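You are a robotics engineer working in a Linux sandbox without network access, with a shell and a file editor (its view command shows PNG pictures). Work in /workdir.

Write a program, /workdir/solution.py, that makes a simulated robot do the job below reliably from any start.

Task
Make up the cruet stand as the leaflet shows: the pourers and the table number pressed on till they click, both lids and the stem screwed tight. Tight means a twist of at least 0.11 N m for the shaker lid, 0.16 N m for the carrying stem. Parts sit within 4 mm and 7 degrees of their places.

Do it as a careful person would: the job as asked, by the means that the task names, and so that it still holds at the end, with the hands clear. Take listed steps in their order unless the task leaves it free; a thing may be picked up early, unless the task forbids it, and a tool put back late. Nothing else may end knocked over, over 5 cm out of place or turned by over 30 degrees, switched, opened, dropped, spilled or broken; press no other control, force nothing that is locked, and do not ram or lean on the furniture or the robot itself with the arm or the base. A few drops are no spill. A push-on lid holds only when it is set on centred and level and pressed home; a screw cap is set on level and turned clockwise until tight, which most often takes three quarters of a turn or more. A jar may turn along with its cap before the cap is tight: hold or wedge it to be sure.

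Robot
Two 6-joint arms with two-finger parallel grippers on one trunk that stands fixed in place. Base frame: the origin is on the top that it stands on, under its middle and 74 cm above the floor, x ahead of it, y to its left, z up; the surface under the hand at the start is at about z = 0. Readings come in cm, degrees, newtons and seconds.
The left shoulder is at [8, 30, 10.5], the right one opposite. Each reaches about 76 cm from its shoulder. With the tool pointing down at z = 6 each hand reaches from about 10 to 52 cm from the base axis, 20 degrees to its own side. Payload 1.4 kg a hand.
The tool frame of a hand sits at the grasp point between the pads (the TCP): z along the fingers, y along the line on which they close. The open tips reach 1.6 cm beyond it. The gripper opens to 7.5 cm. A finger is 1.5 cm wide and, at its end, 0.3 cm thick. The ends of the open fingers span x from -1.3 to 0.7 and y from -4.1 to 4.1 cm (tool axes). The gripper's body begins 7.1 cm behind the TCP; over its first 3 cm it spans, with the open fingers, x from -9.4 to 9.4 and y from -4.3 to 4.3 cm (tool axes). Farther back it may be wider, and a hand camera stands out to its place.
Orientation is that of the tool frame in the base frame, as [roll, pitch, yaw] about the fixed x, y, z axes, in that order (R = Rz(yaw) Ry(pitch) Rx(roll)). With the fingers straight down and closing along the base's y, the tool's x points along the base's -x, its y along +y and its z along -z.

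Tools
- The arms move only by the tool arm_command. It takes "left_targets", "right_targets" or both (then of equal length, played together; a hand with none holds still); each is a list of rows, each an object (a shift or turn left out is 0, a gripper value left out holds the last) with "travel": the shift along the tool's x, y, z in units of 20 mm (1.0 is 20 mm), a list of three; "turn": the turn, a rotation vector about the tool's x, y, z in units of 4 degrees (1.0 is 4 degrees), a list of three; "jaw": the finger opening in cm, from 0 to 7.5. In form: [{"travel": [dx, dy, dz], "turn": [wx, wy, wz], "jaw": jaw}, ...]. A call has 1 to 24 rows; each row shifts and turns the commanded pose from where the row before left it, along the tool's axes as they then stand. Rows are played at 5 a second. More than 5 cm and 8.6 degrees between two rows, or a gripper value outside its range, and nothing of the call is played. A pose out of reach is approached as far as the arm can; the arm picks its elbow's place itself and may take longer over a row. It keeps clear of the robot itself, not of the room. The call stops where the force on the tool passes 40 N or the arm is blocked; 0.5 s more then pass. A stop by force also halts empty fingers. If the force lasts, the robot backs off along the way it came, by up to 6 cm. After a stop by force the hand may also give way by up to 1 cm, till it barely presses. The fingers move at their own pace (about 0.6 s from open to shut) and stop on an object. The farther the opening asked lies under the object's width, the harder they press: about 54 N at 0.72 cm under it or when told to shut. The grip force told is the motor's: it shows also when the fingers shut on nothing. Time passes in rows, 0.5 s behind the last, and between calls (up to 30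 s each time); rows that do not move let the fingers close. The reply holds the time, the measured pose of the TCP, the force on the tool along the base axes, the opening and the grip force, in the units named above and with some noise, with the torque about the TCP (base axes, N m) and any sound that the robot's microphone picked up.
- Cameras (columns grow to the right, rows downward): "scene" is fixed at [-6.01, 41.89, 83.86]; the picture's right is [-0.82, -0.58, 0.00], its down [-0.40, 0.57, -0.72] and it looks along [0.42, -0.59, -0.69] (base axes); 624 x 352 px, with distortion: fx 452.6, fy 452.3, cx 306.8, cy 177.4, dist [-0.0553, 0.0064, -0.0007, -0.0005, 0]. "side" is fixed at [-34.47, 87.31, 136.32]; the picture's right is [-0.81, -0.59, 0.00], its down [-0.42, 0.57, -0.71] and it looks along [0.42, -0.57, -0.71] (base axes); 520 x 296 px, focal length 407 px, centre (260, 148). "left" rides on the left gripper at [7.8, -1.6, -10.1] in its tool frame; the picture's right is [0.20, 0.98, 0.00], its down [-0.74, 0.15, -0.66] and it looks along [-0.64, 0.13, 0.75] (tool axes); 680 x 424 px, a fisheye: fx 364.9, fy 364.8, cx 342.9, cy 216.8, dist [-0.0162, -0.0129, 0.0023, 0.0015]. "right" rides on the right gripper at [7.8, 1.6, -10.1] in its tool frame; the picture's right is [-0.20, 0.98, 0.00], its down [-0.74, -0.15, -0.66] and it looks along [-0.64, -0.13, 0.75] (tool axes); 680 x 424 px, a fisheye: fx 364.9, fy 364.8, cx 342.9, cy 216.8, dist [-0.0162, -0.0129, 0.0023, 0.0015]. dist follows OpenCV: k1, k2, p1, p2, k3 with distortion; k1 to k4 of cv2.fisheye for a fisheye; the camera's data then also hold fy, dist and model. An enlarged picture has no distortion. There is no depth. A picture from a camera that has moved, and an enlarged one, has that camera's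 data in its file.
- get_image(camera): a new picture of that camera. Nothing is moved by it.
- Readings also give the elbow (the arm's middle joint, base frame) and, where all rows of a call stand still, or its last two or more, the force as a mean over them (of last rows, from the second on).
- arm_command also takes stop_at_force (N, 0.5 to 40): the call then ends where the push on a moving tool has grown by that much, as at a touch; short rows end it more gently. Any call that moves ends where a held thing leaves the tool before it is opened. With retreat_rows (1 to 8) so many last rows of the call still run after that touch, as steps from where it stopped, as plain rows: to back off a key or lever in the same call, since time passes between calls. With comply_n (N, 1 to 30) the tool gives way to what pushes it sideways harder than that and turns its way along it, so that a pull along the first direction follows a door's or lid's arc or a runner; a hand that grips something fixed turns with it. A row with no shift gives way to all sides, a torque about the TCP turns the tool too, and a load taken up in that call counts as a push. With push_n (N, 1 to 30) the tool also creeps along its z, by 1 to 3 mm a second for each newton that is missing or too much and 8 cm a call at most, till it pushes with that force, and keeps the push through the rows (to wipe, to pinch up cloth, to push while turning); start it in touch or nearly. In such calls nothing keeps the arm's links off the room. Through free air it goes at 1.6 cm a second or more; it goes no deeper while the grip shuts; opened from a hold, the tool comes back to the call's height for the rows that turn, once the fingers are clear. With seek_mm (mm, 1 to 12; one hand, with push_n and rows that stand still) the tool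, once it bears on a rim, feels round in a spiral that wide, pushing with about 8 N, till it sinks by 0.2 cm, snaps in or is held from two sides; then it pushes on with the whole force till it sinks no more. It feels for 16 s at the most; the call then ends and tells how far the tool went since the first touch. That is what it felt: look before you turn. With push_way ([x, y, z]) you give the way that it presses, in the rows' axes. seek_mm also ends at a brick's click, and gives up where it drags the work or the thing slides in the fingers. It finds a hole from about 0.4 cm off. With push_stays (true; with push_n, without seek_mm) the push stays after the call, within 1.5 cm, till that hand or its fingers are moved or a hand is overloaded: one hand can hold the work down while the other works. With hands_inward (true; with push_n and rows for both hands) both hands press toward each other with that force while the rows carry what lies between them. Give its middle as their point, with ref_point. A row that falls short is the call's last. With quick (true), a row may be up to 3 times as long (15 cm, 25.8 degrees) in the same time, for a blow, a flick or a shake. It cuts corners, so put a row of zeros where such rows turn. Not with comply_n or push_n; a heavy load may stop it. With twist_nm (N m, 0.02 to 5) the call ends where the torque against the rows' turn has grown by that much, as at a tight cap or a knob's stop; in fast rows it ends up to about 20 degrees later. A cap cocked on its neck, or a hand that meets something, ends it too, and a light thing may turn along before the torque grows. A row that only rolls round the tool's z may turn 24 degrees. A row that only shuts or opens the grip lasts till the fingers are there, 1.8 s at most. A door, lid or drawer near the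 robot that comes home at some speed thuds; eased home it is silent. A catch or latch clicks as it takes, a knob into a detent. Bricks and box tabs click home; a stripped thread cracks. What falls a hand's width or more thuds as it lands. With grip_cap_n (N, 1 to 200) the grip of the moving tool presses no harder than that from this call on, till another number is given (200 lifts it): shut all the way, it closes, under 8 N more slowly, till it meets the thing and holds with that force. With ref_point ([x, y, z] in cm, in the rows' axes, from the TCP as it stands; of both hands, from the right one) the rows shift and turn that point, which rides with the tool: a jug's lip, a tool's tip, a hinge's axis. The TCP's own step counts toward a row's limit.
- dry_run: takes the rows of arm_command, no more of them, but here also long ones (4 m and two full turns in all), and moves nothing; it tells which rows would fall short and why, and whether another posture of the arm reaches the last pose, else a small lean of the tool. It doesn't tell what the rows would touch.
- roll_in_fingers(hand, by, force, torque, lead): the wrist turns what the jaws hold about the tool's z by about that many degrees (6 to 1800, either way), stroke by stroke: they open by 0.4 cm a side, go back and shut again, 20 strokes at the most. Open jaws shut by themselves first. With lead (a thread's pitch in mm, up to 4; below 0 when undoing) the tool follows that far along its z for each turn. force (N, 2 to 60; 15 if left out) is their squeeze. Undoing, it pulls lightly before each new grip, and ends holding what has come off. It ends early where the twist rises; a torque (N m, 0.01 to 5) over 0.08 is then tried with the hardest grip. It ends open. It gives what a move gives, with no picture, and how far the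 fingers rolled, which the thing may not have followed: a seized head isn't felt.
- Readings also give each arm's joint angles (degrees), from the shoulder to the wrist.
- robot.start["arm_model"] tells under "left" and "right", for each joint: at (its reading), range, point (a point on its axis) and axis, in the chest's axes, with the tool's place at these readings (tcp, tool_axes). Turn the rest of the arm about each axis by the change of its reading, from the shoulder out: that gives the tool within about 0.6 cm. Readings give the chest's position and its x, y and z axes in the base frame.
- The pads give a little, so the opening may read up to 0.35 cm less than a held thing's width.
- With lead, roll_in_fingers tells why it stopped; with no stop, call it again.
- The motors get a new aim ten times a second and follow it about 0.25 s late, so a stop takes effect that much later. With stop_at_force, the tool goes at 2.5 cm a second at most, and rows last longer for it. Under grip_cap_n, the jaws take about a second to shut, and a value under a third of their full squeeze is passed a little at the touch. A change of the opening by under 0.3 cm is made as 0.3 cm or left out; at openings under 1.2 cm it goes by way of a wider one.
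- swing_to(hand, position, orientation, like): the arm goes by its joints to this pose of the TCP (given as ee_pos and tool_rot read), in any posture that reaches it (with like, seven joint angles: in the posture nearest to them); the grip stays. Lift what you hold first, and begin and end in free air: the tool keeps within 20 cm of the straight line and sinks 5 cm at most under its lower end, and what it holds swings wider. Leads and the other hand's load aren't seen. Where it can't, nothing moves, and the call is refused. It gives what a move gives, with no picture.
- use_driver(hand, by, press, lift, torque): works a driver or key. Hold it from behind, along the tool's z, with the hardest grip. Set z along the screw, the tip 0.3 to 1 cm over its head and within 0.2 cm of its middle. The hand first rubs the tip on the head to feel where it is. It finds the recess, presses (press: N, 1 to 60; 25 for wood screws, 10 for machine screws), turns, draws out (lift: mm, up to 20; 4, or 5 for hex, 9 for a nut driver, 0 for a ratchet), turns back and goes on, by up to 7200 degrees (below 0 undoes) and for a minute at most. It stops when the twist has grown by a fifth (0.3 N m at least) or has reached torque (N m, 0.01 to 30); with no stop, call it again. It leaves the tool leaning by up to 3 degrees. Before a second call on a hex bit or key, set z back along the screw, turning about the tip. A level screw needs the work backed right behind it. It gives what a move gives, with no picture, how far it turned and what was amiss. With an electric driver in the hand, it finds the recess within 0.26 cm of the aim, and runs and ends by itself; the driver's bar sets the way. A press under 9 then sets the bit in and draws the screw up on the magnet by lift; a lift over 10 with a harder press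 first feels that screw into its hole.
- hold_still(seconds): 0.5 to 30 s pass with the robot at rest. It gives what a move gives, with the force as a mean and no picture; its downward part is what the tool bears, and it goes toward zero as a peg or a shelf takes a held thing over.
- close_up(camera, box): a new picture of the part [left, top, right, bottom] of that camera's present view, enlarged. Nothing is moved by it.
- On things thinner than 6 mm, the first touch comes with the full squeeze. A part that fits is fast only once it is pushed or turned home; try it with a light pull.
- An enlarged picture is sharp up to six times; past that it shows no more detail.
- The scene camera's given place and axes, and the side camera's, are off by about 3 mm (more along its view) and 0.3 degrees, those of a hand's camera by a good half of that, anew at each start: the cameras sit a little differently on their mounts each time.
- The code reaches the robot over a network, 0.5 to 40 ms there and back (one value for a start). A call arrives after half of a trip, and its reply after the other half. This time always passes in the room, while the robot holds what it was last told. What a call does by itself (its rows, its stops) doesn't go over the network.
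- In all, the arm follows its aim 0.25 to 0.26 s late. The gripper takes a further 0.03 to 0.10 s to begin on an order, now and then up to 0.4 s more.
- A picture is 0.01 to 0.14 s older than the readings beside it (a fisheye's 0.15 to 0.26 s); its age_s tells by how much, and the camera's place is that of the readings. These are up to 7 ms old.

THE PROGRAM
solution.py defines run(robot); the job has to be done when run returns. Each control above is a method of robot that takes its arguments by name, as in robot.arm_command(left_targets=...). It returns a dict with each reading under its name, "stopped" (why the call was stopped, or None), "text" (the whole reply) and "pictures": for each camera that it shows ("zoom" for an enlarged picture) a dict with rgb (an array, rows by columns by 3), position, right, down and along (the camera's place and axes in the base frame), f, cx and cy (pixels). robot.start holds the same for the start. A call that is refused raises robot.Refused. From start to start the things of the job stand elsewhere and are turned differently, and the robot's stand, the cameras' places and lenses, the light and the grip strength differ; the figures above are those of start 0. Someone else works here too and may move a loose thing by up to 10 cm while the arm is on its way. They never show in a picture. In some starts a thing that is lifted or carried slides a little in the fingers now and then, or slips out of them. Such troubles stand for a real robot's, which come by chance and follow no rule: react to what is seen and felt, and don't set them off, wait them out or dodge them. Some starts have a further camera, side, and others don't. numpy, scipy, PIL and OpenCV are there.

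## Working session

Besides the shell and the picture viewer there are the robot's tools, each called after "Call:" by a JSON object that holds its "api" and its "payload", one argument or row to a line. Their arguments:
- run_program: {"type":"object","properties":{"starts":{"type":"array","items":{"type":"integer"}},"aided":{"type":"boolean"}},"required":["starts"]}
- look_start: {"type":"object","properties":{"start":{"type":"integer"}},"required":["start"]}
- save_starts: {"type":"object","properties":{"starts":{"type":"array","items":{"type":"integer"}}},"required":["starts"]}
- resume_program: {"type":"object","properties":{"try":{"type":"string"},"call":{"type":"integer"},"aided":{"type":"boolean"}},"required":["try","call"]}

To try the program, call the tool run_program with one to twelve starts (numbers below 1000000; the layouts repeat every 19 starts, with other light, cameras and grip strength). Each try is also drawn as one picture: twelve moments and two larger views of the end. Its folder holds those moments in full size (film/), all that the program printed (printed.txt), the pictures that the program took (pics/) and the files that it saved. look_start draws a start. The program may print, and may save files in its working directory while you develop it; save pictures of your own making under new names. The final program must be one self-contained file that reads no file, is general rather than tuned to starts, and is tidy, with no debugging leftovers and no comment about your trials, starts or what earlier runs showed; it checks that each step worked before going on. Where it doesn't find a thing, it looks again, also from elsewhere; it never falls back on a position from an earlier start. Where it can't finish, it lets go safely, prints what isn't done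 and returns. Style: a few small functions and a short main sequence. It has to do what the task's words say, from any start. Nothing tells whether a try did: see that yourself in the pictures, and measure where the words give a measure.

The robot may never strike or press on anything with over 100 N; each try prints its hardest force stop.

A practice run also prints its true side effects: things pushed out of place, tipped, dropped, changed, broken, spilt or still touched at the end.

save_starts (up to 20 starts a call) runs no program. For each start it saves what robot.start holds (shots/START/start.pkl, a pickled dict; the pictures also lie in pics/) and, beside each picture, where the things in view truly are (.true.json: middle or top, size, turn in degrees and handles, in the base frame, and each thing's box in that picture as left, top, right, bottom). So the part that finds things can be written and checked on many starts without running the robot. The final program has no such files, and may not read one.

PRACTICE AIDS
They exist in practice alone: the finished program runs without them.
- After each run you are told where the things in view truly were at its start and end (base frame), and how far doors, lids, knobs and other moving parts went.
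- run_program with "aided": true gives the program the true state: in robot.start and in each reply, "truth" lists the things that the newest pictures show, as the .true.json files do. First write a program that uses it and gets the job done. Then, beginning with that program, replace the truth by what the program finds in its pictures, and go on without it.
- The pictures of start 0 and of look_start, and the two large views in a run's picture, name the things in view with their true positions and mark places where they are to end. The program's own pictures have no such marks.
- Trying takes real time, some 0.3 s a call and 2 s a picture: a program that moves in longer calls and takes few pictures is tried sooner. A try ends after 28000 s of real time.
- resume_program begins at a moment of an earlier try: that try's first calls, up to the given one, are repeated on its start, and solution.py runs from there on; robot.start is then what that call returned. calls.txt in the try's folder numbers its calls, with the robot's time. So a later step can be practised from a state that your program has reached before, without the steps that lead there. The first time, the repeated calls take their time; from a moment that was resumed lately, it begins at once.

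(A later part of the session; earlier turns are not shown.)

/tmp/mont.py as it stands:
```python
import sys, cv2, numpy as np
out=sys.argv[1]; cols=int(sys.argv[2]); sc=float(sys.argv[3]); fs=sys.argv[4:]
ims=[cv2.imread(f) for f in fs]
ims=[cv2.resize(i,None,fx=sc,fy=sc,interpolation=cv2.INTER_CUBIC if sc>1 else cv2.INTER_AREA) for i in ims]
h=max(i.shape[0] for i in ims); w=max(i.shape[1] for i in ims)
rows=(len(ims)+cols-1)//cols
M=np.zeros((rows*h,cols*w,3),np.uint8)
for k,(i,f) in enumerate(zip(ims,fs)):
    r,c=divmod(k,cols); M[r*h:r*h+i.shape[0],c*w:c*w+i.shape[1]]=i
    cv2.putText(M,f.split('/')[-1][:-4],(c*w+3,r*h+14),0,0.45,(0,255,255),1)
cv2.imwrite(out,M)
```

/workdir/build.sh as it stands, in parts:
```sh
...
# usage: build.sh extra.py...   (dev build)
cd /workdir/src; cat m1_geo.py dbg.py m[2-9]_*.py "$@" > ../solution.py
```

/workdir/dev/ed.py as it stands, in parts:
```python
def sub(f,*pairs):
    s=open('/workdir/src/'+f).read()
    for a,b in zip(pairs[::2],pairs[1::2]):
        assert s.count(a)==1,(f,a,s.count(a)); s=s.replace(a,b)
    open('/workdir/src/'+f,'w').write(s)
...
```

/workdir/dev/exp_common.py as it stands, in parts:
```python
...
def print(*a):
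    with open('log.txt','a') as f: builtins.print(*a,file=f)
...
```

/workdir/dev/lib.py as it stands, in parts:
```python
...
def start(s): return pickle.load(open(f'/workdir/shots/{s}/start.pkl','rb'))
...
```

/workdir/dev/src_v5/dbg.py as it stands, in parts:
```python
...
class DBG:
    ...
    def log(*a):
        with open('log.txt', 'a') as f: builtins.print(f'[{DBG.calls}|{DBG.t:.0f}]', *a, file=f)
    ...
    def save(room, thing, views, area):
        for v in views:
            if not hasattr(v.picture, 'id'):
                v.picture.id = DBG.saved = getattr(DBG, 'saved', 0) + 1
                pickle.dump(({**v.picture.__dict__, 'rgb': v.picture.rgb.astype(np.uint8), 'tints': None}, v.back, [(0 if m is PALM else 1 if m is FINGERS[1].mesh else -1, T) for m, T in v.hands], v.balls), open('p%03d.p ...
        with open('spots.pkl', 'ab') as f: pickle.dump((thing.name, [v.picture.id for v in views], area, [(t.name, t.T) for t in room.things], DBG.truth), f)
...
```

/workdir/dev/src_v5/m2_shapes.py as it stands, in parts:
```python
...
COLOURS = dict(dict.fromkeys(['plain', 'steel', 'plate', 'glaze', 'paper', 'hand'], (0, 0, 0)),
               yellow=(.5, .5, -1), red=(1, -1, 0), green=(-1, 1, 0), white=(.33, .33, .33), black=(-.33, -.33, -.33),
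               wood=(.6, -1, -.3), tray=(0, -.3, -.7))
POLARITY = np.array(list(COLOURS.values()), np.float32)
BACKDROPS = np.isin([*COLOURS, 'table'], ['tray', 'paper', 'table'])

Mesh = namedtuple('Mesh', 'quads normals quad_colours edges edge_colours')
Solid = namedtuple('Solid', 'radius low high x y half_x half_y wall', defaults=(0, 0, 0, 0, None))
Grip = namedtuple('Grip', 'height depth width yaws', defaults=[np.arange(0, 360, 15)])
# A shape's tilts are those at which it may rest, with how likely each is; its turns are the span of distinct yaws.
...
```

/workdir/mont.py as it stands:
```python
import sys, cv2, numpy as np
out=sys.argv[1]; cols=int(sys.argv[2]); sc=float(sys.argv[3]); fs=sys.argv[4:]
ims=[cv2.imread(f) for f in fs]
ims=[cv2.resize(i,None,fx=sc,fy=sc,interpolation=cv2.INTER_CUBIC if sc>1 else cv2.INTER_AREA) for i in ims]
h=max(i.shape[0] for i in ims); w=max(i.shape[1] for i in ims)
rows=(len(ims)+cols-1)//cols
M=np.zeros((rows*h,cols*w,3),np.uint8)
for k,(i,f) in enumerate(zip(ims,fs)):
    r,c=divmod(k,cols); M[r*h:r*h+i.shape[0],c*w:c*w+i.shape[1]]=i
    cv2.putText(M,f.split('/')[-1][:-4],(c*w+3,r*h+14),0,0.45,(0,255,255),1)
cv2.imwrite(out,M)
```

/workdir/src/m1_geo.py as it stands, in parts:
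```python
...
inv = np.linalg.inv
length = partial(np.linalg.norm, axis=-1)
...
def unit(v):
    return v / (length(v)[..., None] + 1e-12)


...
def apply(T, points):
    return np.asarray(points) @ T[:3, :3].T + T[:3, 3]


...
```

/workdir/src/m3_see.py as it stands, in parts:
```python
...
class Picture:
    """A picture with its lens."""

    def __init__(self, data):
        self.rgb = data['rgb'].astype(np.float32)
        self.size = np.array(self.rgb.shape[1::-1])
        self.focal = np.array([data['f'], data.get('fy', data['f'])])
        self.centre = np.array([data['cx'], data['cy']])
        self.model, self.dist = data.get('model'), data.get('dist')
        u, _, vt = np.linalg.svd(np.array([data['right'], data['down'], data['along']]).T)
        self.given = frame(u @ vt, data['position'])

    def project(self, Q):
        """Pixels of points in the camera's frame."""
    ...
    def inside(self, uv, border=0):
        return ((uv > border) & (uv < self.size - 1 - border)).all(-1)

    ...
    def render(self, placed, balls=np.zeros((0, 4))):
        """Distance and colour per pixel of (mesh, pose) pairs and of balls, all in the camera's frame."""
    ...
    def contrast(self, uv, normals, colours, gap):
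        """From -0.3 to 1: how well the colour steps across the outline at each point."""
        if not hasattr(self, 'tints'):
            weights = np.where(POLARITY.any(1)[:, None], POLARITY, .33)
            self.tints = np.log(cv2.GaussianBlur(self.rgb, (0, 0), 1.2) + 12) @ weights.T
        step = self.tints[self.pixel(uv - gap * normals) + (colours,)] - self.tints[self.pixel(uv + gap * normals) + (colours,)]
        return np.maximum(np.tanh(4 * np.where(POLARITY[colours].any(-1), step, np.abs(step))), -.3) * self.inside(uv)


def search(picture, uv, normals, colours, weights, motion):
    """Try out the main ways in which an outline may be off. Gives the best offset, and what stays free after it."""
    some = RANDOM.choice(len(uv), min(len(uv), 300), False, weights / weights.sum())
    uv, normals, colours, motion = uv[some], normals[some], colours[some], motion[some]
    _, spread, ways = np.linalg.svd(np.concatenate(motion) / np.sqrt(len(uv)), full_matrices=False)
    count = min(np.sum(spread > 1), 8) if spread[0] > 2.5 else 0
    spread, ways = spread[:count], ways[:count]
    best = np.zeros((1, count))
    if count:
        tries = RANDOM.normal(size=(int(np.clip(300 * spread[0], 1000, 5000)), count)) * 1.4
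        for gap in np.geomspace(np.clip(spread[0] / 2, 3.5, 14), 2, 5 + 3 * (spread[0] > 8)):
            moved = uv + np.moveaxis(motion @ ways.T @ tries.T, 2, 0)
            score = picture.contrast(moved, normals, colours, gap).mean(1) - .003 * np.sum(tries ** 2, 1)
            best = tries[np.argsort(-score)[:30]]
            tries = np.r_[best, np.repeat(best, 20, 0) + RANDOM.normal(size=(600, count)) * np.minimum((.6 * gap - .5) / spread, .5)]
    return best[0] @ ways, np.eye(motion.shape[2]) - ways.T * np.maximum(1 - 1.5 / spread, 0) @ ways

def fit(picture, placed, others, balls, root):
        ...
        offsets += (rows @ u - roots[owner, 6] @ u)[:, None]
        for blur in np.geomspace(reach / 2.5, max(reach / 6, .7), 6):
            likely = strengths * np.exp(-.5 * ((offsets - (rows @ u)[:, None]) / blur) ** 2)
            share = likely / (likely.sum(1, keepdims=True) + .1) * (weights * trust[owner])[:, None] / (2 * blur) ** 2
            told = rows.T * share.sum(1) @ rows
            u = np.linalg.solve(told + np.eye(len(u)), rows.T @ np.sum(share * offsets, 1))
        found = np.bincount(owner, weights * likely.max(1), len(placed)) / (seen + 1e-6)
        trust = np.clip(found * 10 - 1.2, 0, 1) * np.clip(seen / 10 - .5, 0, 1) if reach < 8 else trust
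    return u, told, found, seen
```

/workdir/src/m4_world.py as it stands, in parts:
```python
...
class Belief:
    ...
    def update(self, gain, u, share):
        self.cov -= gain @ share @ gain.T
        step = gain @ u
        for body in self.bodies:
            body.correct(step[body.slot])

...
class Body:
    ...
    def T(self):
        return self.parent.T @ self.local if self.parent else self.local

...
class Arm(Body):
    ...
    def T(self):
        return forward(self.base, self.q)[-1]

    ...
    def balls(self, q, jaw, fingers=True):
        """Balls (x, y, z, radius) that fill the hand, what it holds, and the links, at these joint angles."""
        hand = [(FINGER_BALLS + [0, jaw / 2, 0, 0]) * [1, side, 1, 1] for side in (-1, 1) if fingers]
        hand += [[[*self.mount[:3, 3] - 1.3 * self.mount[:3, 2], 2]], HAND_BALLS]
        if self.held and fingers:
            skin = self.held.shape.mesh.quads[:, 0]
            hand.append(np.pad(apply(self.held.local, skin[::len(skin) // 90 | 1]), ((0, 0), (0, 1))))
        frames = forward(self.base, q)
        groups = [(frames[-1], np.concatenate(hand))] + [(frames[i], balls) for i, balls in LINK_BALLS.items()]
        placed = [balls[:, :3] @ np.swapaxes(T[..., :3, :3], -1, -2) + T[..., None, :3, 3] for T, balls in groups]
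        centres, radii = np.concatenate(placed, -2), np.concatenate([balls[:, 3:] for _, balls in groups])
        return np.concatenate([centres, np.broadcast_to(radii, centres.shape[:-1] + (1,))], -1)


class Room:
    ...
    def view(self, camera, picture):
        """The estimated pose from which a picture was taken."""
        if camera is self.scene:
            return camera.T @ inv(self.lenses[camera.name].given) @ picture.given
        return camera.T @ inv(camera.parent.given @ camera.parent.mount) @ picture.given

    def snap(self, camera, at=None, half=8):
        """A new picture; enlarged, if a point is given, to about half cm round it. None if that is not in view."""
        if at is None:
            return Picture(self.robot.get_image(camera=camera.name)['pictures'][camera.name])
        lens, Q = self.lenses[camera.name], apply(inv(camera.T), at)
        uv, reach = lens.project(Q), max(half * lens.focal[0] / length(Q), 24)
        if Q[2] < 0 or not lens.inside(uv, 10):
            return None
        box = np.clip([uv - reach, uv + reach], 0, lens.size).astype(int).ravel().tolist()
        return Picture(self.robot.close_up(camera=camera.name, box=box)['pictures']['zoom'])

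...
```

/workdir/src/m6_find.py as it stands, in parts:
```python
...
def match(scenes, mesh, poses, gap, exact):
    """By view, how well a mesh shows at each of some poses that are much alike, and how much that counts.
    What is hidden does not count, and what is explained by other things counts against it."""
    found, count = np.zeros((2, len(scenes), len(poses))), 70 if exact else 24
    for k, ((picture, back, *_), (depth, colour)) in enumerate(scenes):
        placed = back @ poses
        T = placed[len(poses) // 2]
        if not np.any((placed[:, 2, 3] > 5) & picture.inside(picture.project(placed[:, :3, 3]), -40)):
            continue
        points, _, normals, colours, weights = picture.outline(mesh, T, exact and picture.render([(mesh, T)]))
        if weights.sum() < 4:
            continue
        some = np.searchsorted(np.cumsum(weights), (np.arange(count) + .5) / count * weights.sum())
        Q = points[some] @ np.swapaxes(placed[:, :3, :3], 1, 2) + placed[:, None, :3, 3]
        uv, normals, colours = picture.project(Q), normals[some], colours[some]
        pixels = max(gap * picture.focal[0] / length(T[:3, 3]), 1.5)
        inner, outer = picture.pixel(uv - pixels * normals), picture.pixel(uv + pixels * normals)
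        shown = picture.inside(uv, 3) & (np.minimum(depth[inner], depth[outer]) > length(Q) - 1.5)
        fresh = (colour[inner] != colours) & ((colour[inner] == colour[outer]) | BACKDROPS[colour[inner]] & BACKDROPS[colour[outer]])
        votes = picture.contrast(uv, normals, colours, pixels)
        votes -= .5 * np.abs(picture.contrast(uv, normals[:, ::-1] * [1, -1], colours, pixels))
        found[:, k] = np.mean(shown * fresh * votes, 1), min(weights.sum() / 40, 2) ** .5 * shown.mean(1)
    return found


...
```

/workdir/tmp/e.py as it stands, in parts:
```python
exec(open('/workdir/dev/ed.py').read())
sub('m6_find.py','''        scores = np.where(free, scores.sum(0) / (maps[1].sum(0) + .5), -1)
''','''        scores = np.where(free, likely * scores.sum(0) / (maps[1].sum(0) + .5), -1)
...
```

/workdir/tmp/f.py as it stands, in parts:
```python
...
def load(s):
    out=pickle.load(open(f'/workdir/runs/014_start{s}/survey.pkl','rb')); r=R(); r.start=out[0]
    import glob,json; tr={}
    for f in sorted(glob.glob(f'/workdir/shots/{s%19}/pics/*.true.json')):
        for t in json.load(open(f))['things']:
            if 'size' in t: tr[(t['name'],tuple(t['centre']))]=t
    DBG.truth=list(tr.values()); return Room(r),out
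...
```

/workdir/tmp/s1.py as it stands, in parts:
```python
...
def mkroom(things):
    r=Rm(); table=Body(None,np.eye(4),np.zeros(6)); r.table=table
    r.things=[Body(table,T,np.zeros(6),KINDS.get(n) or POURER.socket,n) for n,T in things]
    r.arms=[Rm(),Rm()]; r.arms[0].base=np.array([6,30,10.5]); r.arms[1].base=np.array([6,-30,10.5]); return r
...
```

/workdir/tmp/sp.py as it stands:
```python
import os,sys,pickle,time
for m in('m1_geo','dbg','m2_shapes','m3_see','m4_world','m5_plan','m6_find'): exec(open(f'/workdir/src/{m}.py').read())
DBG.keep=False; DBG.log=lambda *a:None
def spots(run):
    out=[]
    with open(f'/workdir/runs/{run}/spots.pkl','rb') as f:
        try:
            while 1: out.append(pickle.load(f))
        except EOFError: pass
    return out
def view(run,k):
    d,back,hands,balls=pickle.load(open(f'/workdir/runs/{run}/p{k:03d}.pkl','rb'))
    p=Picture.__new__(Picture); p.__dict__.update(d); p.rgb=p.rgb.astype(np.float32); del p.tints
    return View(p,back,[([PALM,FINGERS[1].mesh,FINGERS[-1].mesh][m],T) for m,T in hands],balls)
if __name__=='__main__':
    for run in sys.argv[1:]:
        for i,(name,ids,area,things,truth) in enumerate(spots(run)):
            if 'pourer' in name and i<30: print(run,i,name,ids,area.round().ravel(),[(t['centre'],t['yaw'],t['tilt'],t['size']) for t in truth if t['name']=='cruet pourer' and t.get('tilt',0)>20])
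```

```bash
cd /workdir/runs; python3 ../mont.py /tmp/m.jpg 2 1 020_start85/v011_left.jpg 020_start85/v012_right.jpg 020_start85/v020_right.jpg 020_start82/v232_right.jpg 020_start82/v249_right.jpg 020_start82/v250_*.jpg
```

```text
(no output)
```

View /tmp/m.jpg

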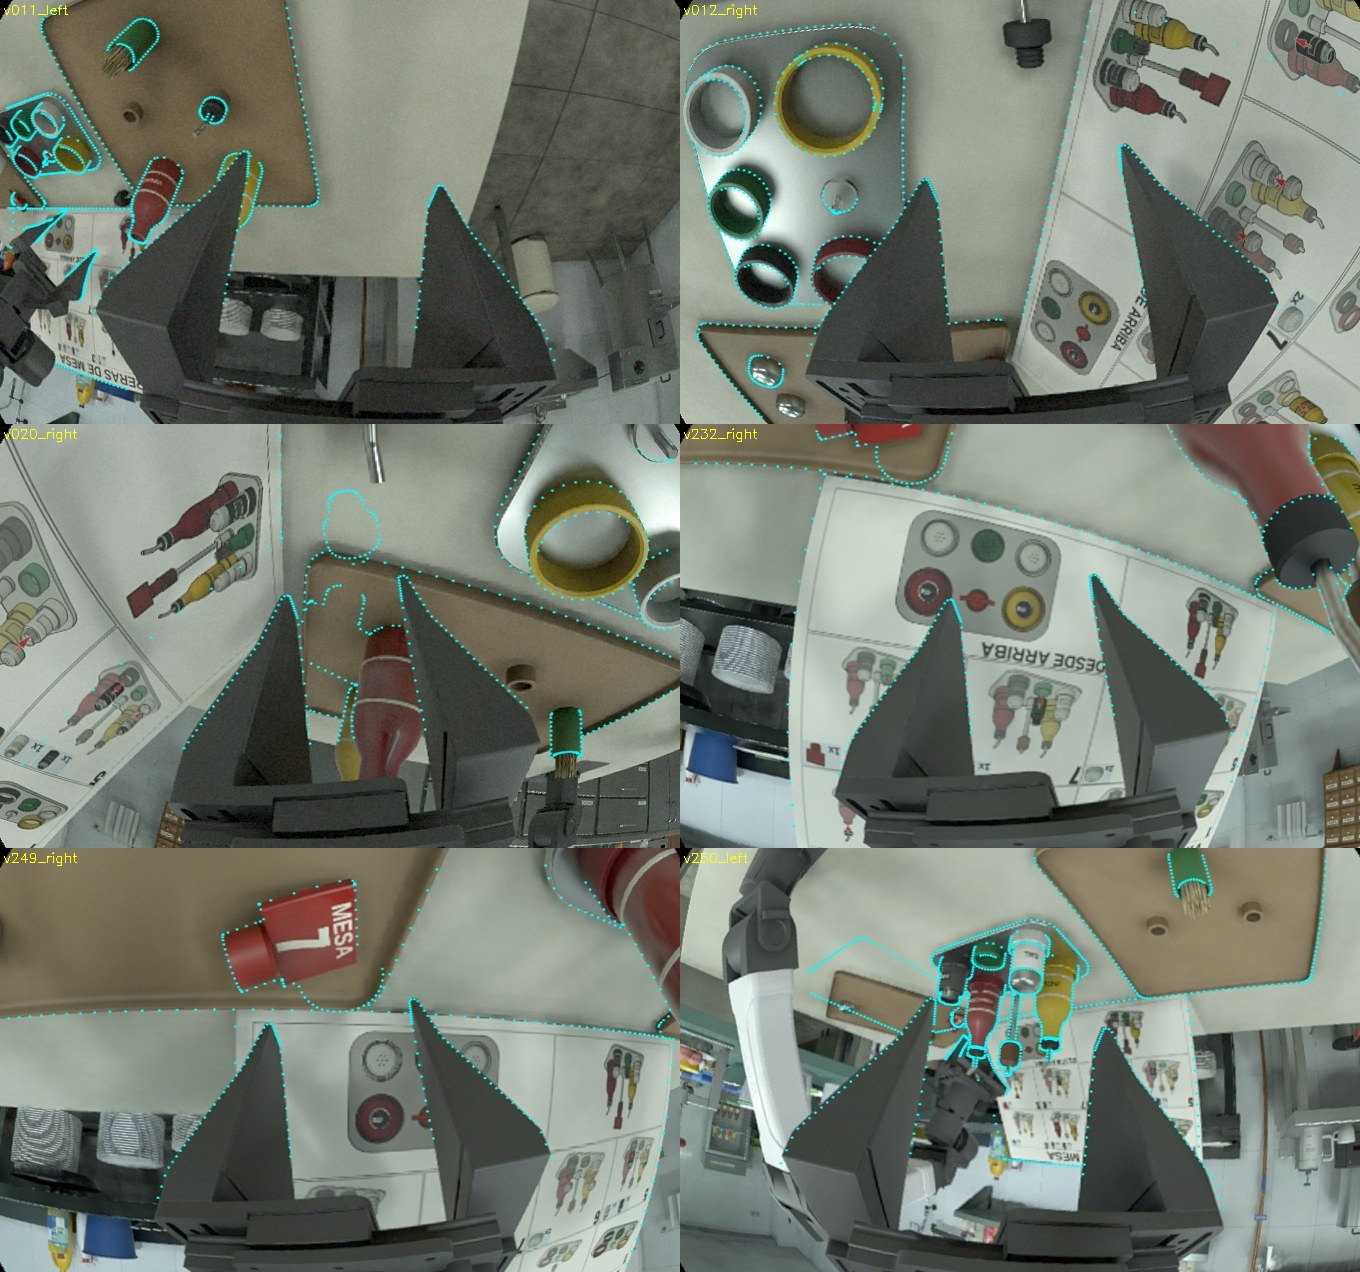

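```bash
cd /workdir/runs; awk -F'[][|]' '$2>=587 && $2<=594' 020_start87/log.txt | grep ' look ' | sed -E 's/(look [0-9]+ [a-z]+).*(second_lid:[^ ]+).*/\1 \2/' | cut -c1-60 | tr '\n' ';'; cat ../tmp/s1.py
```

```text
[587|941] look 299 right second_lid:0.23/28;[587|941] look 300 left second_lid:0.32/36;[587|941] look 301 scene second_lid:0.23/38;[587|941] look 302 right second_lid:0.27/27;[587|941] look 303 left second_lid:0.31/36;[587|941] look 304 scene second_lid:0.24/38;[587|941] look 305 scene second_lid:0.29/48;[587|941] look 306 left second_lid:0.31/39;[587|941] look 307 right second_lid:0.16/30;[589|944] look 308 right second_lid:0.21/51;[591|947] look 309 right second_lid:0.16/43;[594|947] look 310 right second_lid:0.17/48;[594|947] look 311 left second_lid:0.22/36;[594|947] look 312 scene second_lid:0.07/24;[594|947] look 313 right second_lid:0.16/49;[594|947] look 314 left second_lid:0.22/36;[594|947] look 315 scene second_lid:0.10/24;[594|947] look 316 scene second_lid:0.00/18;[594|947] look 317 left second_lid:0.10/38;[594|947] look 318 right second_lid:0.20/51;exec(open('sp.py').read().split("if __name__")[0])
class Rm: pass
def mkroom(things):
    r=Rm(); table=Body(None,np.eye(4),np.zeros(6)); r.table=table
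    r.things=[Body(table,T,np.zeros(6),KINDS.get(n) or POURER.socket,n) for n,T in things]
    r.arms=[Rm(),Rm()]; r.arms[0].base=np.array([6,30,10.5]); r.arms[1].base=np.array([6,-30,10.5]); return r
if __name__=='__main__':
    run='015_start41'; name,ids,area,things,truth=spots(run)[18]
    room=mkroom(things); views=[view(run,k) for k in ids]
    scenes = [(view, view.picture.render([(thing.shape.mesh, view.back @ thing.T) for thing in room.things] + view.hands, view.balls)) for view in views]
    rest,radius=resting(POURER,90); side=np.arange(-3,3.01,.2); places=np.c_[np.array(list(itertools.product(side,side)))+[18.9,8],np.zeros(len(side)**2)]
    for yaw in range(0,360,30):
        poses=frame(np.eye(3),places)@spin(Z,yaw)@rest; out=[]
        for gap in .42,.2,.1:
            s=match(scenes,POURER.mesh,poses,gap); out+=[round(s.max(),2),places[s.argmax(),:2].round(1)]
        s=match(scenes,POURER.mesh,poses,.1,True)
        print(yaw,*out,round(s.max(),2))
    poses=frame(np.eye(3),places); print([round(match(scenes,POURER.mesh,poses,gap).max(),2) for gap in (.42,.2,.1)])
```

```bash
cd /workdir; cat tmp/sp.py | head -30; cd runs/020_start87; python3 ../../mont.py /tmp/m.jpg 2 1 v300_left.jpg v301_scene.jpg v310_right.jpg v311_left.jpg
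```

```text
import os,sys,pickle,time
for m in('m1_geo','dbg','m2_shapes','m3_see','m4_world','m5_plan','m6_find'): exec(open(f'/workdir/src/{m}.py').read())
DBG.keep=False; DBG.log=lambda *a:None
def spots(run):
    out=[]
    with open(f'/workdir/runs/{run}/spots.pkl','rb') as f:
        try:
            while 1: out.append(pickle.load(f))
        except EOFError: pass
    return out
def view(run,k):
    d,back,hands,balls=pickle.load(open(f'/workdir/runs/{run}/p{k:03d}.pkl','rb'))
    p=Picture.__new__(Picture); p.__dict__.update(d); p.rgb=p.rgb.astype(np.float32); del p.tints
    return View(p,back,[([PALM,FINGERS[1].mesh,FINGERS[-1].mesh][m],T) for m,T in hands],balls)
if __name__=='__main__':
    for run in sys.argv[1:]:
        for i,(name,ids,area,things,truth) in enumerate(spots(run)):
            if 'pourer' in name and i<30: print(run,i,name,ids,area.round().ravel(),[(t['centre'],t['yaw'],t['tilt'],t['size']) for t in truth if t['name']=='cruet pourer' and t.get('tilt',0)>20])
```

View /tmp/m.jpg

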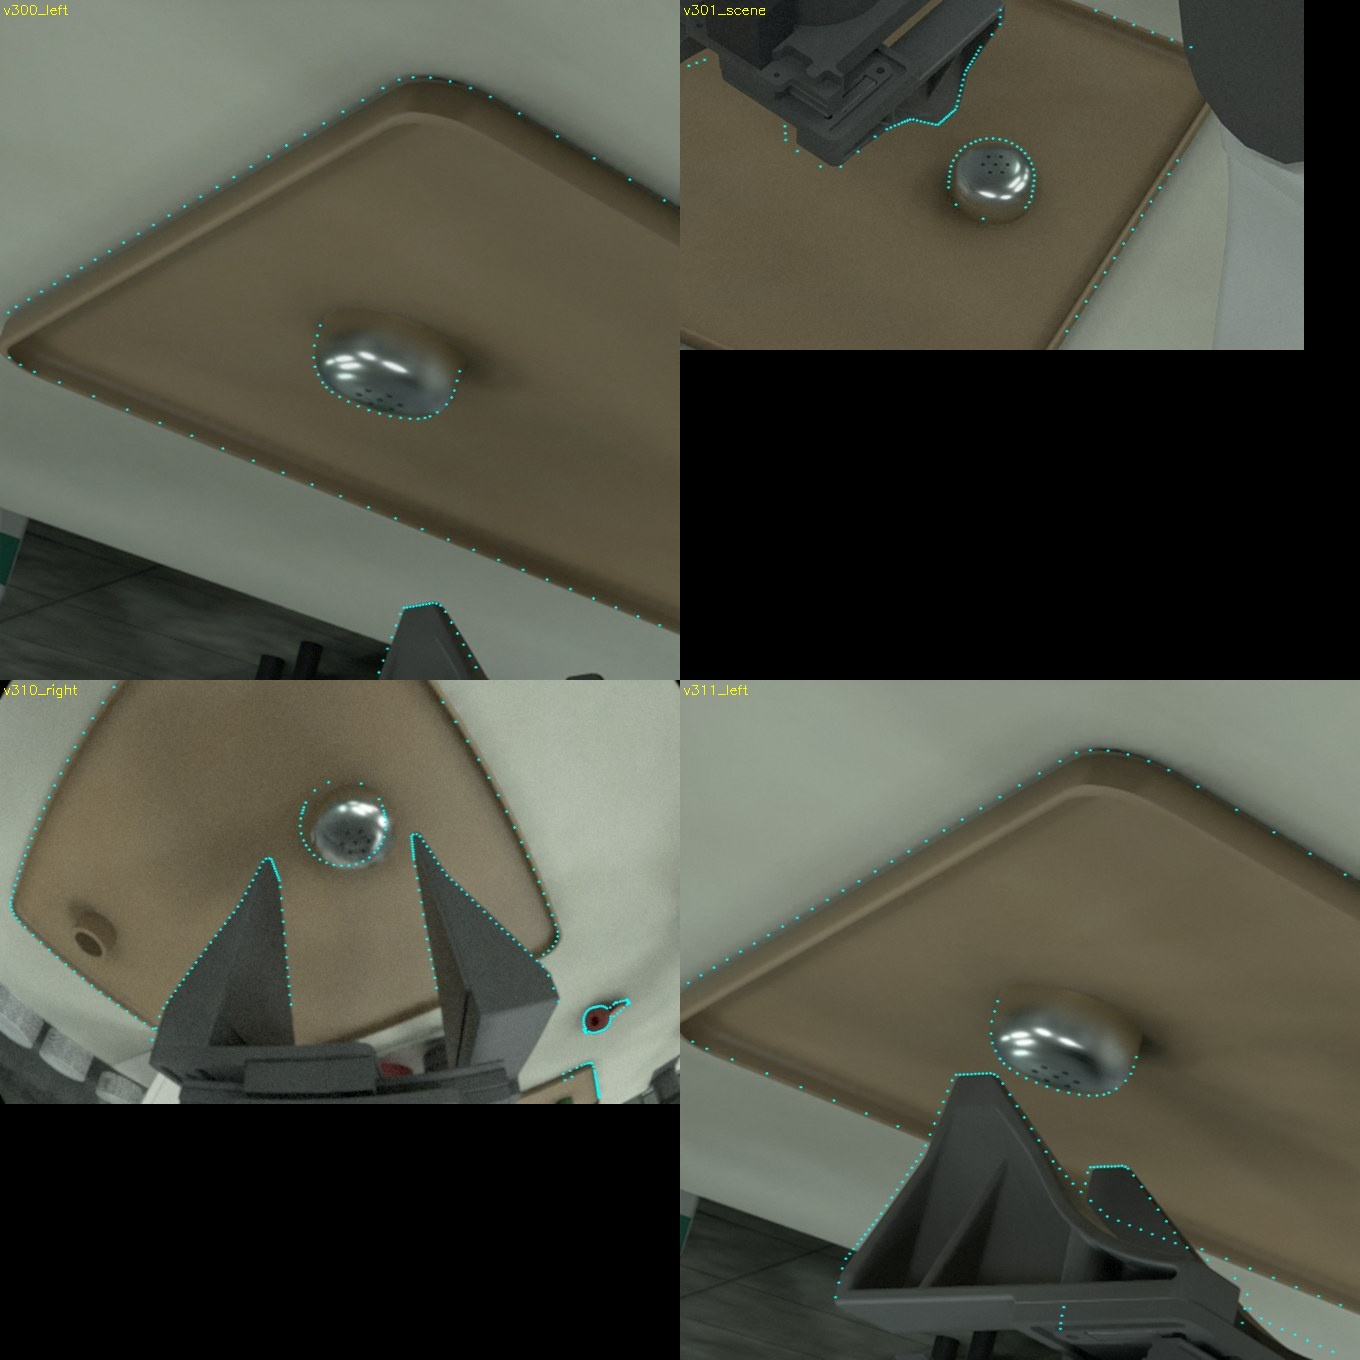

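```bash
cd /workdir/tmp; export OMP_NUM_THREADS=1 OPENBLAS_NUM_THREADS=1; cat > c1.py <<'E'
exec(open('s1.py').read().split("if __name__=='__main__':\n    run=")[0])
import glob
names=list(COLOURS); acc={}; neutral=[]
for d in sorted(glob.glob('/workdir/runs/020_*')+glob.glob('/workdir/runs/019_*')):
    run=os.path.basename(d); sp=spots(run)
    if run[-2:] in('82','85'): continue
    i=[k for k,s in enumerate(sp) if s[0]=='second lid'][0]
    name,ids,area,things,truth=sp[i]; room=mkroom(things)
    for k in ids:
        v=view(run,k); p=v.picture
        L=np.log(cv2.GaussianBlur(p.rgb,(0,0),1.2)+12); C=L[...,[0,2]]-L[...,1:2]
        depth,colour=p.render([(t.shape.mesh,v.back@t.T) for t in room.things]+v.hands,v.balls)
        ref=np.median(C[::4,::4].reshape(-1,2),0); ref2=np.median(C[colour==-1],0); ref3=np.median(C[L[...,1]>np.percentile(L[...,1],70)],0)
        neutral.append((ref,ref2,ref3))
        for t in room.things:
            if t.name=='socket': continue
            d2,c2=p.render([(t.shape.mesh,v.back@t.T)])
            for c in set(t.shape.mesh.quad_colours.tolist()):
                m=cv2.erode(((c2==c)&(np.abs(d2-depth)<.01)).astype(np.uint8),np.ones((3,3)))>0
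                if m.sum()>60 and t.name!='stand': acc.setdefault((t.name.split()[-1] if 'shaker' not in t.name and 'cruet' not in t.name else t.name,names[c]),[]).append((C[m]-ref3)[::max(1,m.sum()//300)])
N=np.array(neutral); print('neutral',N.mean(0).ravel(),N.std(0).ravel())
for k,a in acc.items():
    med=np.array([np.median(x,0) for x in a]); A=np.concatenate(a)
    print(k,len(a),'med',np.percentile(med,[5,50,95],axis=0).T.round(2).tolist(),'px',np.percentile(A,[25,75],axis=0).T.round(2).tolist())
pickle.dump(acc,open('c1.pkl','wb'))
E
timeout 570 python3 c1.py
```

```text
neutral [-0.09 -0.11 -0.09 -0.11 -0.09 -0.1 ] [0.03 0.02 0.03 0.02 0.03 0.03]
('tray', 'tray') 207 med [[0.12, 0.17, 0.18], [-0.22, -0.18, -0.1]] px [[0.15, 0.17], [-0.2, -0.14]]
('leaflet', 'paper') 110 med [[-0.0, 0.0, 0.01], [-0.01, 0.03, 0.04]] px [[-0.01, 0.01], [0.0, 0.04]]
('oil cruet', 'yellow') 65 med [[0.15, 0.18, 0.19], [-1.1, -0.98, -0.55]] px [[0.16, 0.19], [-1.13, -0.61]]
('holder', 'green') 66 med [[-0.53, -0.38, -0.13], [-0.44, -0.41, -0.31]] px [[-0.47, -0.14], [-0.43, -0.33]]
('holder', 'plain') 74 med [[0.09, 0.11, 0.14], [-0.31, -0.24, -0.22]] px [[0.09, 0.13], [-0.26, -0.22]]
('pourer', 'plain') 102 med [[0.0, 0.14, 0.17], [-0.2, -0.14, -0.01]] px [[0.08, 0.16], [-0.17, -0.08]]
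('pourer', 'black') 147 med [[-0.02, 0.01, 0.07], [-0.04, 0.03, 0.06]] px [[-0.02, 0.05], [-0.02, 0.07]]
('vinegar cruet', 'red') 80 med [[0.42, 0.58, 0.73], [-0.06, -0.0, 0.03]] px [[0.38, 0.75], [-0.04, 0.04]]
('number', 'red') 101 med [[0.49, 0.7, 0.9], [-0.09, -0.02, 0.01]] px [[0.42, 0.9], [-0.06, 0.0]]
('pepper shaker', 'black') 67 med [[0.05, 0.06, 0.11], [-0.09, -0.02, 0.01]] px [[0.02, 0.13], [-0.1, 0.03]]
('stem', 'steel') 59 med [[0.06, 0.09, 0.14], [-0.19, -0.11, -0.07]] px [[0.02, 0.16], [-0.19, -0.03]]
('stem', 'wood') 54 med [[0.21, 0.27, 0.3], [-0.21, -0.17, -0.1]] px [[0.18, 0.33], [-0.22, -0.08]]
('salt shaker', 'glaze') 81 med [[-0.01, -0.0, 0.01], [-0.01, 0.02, 0.04]] px [[-0.01, 0.01], [0.0, 0.04]]
('lid', 'steel') 68 med [[-0.03, 0.0, 0.04], [-0.01, 0.03, 0.05]] px [[-0.05, 0.07], [-0.09, 0.05]]
```

```bash
cd /workdir/tmp; export OMP_NUM_THREADS=1 OPENBLAS_NUM_THREADS=1; cat > c2.py <<'E'
import pickle,glob,numpy as np,cv2
np.set_printoptions(precision=2,suppress=True,linewidth=200)
A={}
for f in glob.glob('/workdir/shots/*/start.pkl'):
    s=pickle.load(open(f,'rb'))
    for c in 'left','right','scene':
        L=np.log(cv2.GaussianBlur(s['pictures'][c]['rgb'].astype(np.float32),(0,0),1.2)+12); C=L[...,[0,2]]-L[...,1:2]
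        A.setdefault(c,[]).append(np.r_[np.median(C[L[...,1]>np.percentile(L[...,1],70)],0),np.median(C[L[...,1]>np.percentile(L[...,1],85)],0)])
for c,a in A.items(): print(c,len(a),np.mean(a,0),np.std(a,0),np.min(a,0),np.max(a,0))
print(np.corrcoef(np.array([np.array(a)[:,0] for a in A.values()])))
E
python3 c2.py; cat > /tmp/e6.py <<'E'
exec(open('/workdir/dev/ed.py').read())
sub('m2_shapes.py','''BACKDROPS = np.isin([*COLOURS, 'table'], ['tray', 'paper', 'table'])
''','''BACKDROPS = np.isin([*COLOURS, 'table'], ['tray', 'paper', 'table'])
# How much redder and bluer than green each hue is, in logarithms. All colours but these and wood are greys.
HUES = dict(grey=(0, .02), tray=(.17, -.18), red=(.6, 0), green=(-.35, -.4), yellow=(.18, -.9))
HUE_OF = np.array([list(HUES).index(name if name in HUES else 'tray' if name == 'wood' else 'grey') for name in COLOURS])
''')
sub('m3_see.py','''    """A picture with its lens."""

    def __init__(self, data):
        self.rgb = data['rgb'].astype(np.float32)
''','''    """A picture with its lens. Its colour cast is that of an earlier one, or else of its own bright parts."""

    def __init__(self, data, earlier=None):
        self.rgb = data['rgb'].astype(np.float32)
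        logs = np.log(cv2.GaussianBlur(self.rgb, (0, 0), 1.2) + 12)
        chroma, bright = logs[..., ::2] - logs[..., 1:2], logs[..., 1] >= np.percentile(logs[..., 1], 80)
        self.cast = earlier.cast if earlier else np.median(chroma[bright], 0)
        self.hues = np.argmin([length(chroma - (self.cast + hue)) for hue in HUES.values()], 0).astype(np.int8)
        self.tints = (logs @ np.where(POLARITY.any(1)[:, None], POLARITY, .33).T).astype(np.float16)
''',
'''        if not hasattr(self, 'tints'):
            weights = np.where(POLARITY.any(1)[:, None], POLARITY, .33)
            self.tints = np.log(cv2.GaussianBlur(self.rgb, (0, 0), 1.2) + 12) @ weights.T
        step = self.tints[self.pixel(uv - gap * normals) + (colours,)] - self.tints[self.pixel(uv + gap * normals) + (colours,)]
''','''        inner, outer = [self.tints[self.pixel(uv + side * normals) + (colours,)].astype(np.float32) for side in (-gap, gap)]
        step = inner - outer
''',
'''np.abs(step))), -.3) * self.inside(uv)
''','''np.abs(step))), -.3) * self.inside(uv)

    def painted(self, mesh, poses, depth, count=40):
        """From 0 to 1: whether the visible surface of a mesh has its hues, at each of some poses that are much alike."""
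        quads, centres = mesh.quads, mesh.quads.mean(1)
        facing = np.sum(unit(inv(poses[len(poses) // 2])[:3, 3] - centres) * mesh.normals, 1).clip(0)
        area = length(np.cross(quads[:, 2] - quads[:, 0], quads[:, 3] - quads[:, 1])) * facing * (mesh.quad_colours > 0)
        some = evenly(area, count)
        Q = apply(poses, centres[some])
        pixel = self.pixel(uv := self.project(Q))
        shown = self.inside(uv) & (depth[pixel] > length(Q) - 1.5)
        share = (np.sum(shown & (self.hues[pixel] == HUE_OF[mesh.quad_colours[some]]), 1) + .4) / (shown.sum(1) + 1)
        return np.clip(4 * share - .6, 0, 1)


def evenly(weights, count):
    """So many indices, spread evenly by weight."""
    return np.searchsorted(np.cumsum(weights), (np.arange(count) + .5) / count * weights.sum())
''',
"    return u, told, found, seen\n","    return u, told, found * [picture.painted(mesh, T[None], rendered[0])[0] for mesh, T in now], seen\n")
sub('m1_geo.py',"    return np.asarray(points) @ T[:3, :3].T + T[:3, 3]\n","    return np.asarray(points) @ np.swapaxes(T[..., :3, :3], -1, -2) + (T[:3, 3] if T.ndim == 2 else T[..., None, :3, 3])\n")
sub('m4_world.py',"        placed = [balls[:, :3] @ np.swapaxes(T[..., :3, :3], -1, -2) + T[..., None, :3, 3] for T, balls in groups]\n        centres, radii = np.concatenate(placed, -2), np.concatenate([balls[:, 3:] for _, balls in groups])\n",
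"        centres = np.concatenate([apply(T, balls[:, :3]) for T, balls in groups], -2)\n        radii = np.concatenate([balls[:, 3:] for _, balls in groups])\n",
'''        if at is None:
            return Picture(self.robot.get_image(camera=camera.name)['pictures'][camera.name])
        lens, Q = self.lenses[camera.name], apply(inv(camera.T), at)
''','''        lens = self.lenses[camera.name]
        if at is None:
            return Picture(self.robot.get_image(camera=camera.name)['pictures'][camera.name], lens)
        Q = apply(inv(camera.T), at)
''',"['pictures']['zoom'])","['pictures']['zoom'], lens)")
sub('m6_find.py','''        some = np.searchsorted(np.cumsum(weights), (np.arange(count) + .5) / count * weights.sum())
        Q = points[some] @ np.swapaxes(placed[:, :3, :3], 1, 2) + placed[:, None, :3, 3]
''','''        some = evenly(weights, count)
        Q = apply(placed, points[some])
''',
'''        fresh = (colour[inner] != colours) & ((colour[inner] == colour[outer]) | BACKDROPS[colour[inner]] & BACKDROPS[colour[outer]])
''','''        shown &= (colour[inner] == colour[outer]) | ~(BACKDROPS[colour[inner]] & BACKDROPS[colour[outer]])
        fresh = (colour[inner] != colours) & (colour[inner] == colour[outer])
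''',
"        found[:, k] = np.mean(shown * fresh * votes, 1), min(","        votes *= picture.painted(mesh, placed, depth, count // 2)[:, None]\n        found[:, k] = np.mean(shown * fresh * votes, 1), min(",
"    What is hidden does not count, and what is explained by other things counts against it.","    What is hidden or runs along a backdrop's edge does not count; what other things explain counts against it.")
sub('dbg.py',"pickle.dump(({**v.picture.__dict__, 'rgb': v.picture.rgb.astype(np.uint8), 'tints': None}","pickle.dump(({**v.picture.__dict__, 'rgb': v.picture.rgb.astype(np.uint8), 'tints': None, 'hues': None}")
s=open('/workdir/tmp/sp.py').read()
s=s.replace("p=Picture.__new__(Picture); p.__dict__.update(d); p.rgb=p.rgb.astype(np.float32); del p.tints","p=Picture(dict(rgb=d['rgb'],f=1,cx=0,cy=0,right=X,down=Y,along=Z,position=Z),type('E',(),{'cast':d['cast']}) if 'cast' in d else None); p.__dict__.update({k:v for k,v in d.items() if k not in('rgb','tints','hues')})")
open('/workdir/tmp/sp.py','w').write(s)
E
python3 /tmp/e6.py; cd ..; ./build.sh; cd tmp; (timeout 500 python3 s2.py 020_start85:7,13,14 020_start82:13,14 > o1.txt 2>&1 & timeout 500 python3 s2.py 020_start81:13,14 020_start88:13,14 020_start87:13 > o2.txt 2>&1; wait); cat o1.txt o2.txt
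```

```text
left 19 [-0.08 -0.11 -0.08 -0.11] [0.03 0.03 0.03 0.03] [-0.17 -0.17 -0.16 -0.16] [-0.03 -0.05 -0.03 -0.04]
right 19 [-0.08 -0.13 -0.08 -0.11] [0.03 0.03 0.03 0.04] [-0.14 -0.2  -0.13 -0.19] [-0.03 -0.07 -0.02 -0.04]
scene 19 [-0.07 -0.12 -0.07 -0.1 ] [0.02 0.03 0.02 0.04] [-0.15 -0.18 -0.14 -0.15] [-0.04 -0.06 -0.04 -0.03]
[[1.   0.81 0.65]
 [0.81 1.   0.64]
 [0.65 0.64 1.  ]]
start85 7 table number 0.55 [-0.37 38.03  1.6 ] tilt 0/105 yaw 60 | others 0.52L@38 0.51L@38 0.22U@37 24s
start85 13 first lid 0.42 [ 5.96 26.23  0.44] tilt 180/0 yaw 180 | others 0.40U@27 0.38U@35 0.27U@26 3s
start85 14 second lid 0.42 [ 5.96 26.23  0.44] tilt 180/0 yaw 180 | others 0.38U@35 0.25U@34 0.18U@4 3s
start82 13 first lid 0.39 [-0.51  0.17 -0.05] tilt 0/0 yaw 0 | others 0.39U@27 0.33U@8 0.27U@52 4s
start82 14 second lid 0.39 [ 5.51 26.43  0.44] tilt 180/0 yaw 180 | others 0.33U@35 0.27U@28 0.22U@34 3s
start81 13 first lid 0.43 [-0.01 -0.4  -0.05] tilt 0/0 yaw 0 | others 0.37U@8 0.29U@0 0.24U@7 3s
start81 14 second lid 0.37 [ 0.3  -0.41 -0.05] tilt 0/0 yaw 0 | others 0.24U@1 3s
start88 13 first lid 0.44 [-0.6   0.48 -0.05] tilt 0/0 yaw 0 | others 0.43U@8 0.41U@31 0.28U@0 3s
start88 14 second lid 0.43 [-0.48  0.37 -0.05] tilt 0/0 yaw 0 | others 0.41U@39 0.35U@30 0.28U@1 3s
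start87 13 first lid 0.38 [ 0.48 -0.42 -0.05] tilt 0/0 yaw 0 | others 0.33U@8 0.30U@32 0.27U@1 3s
```

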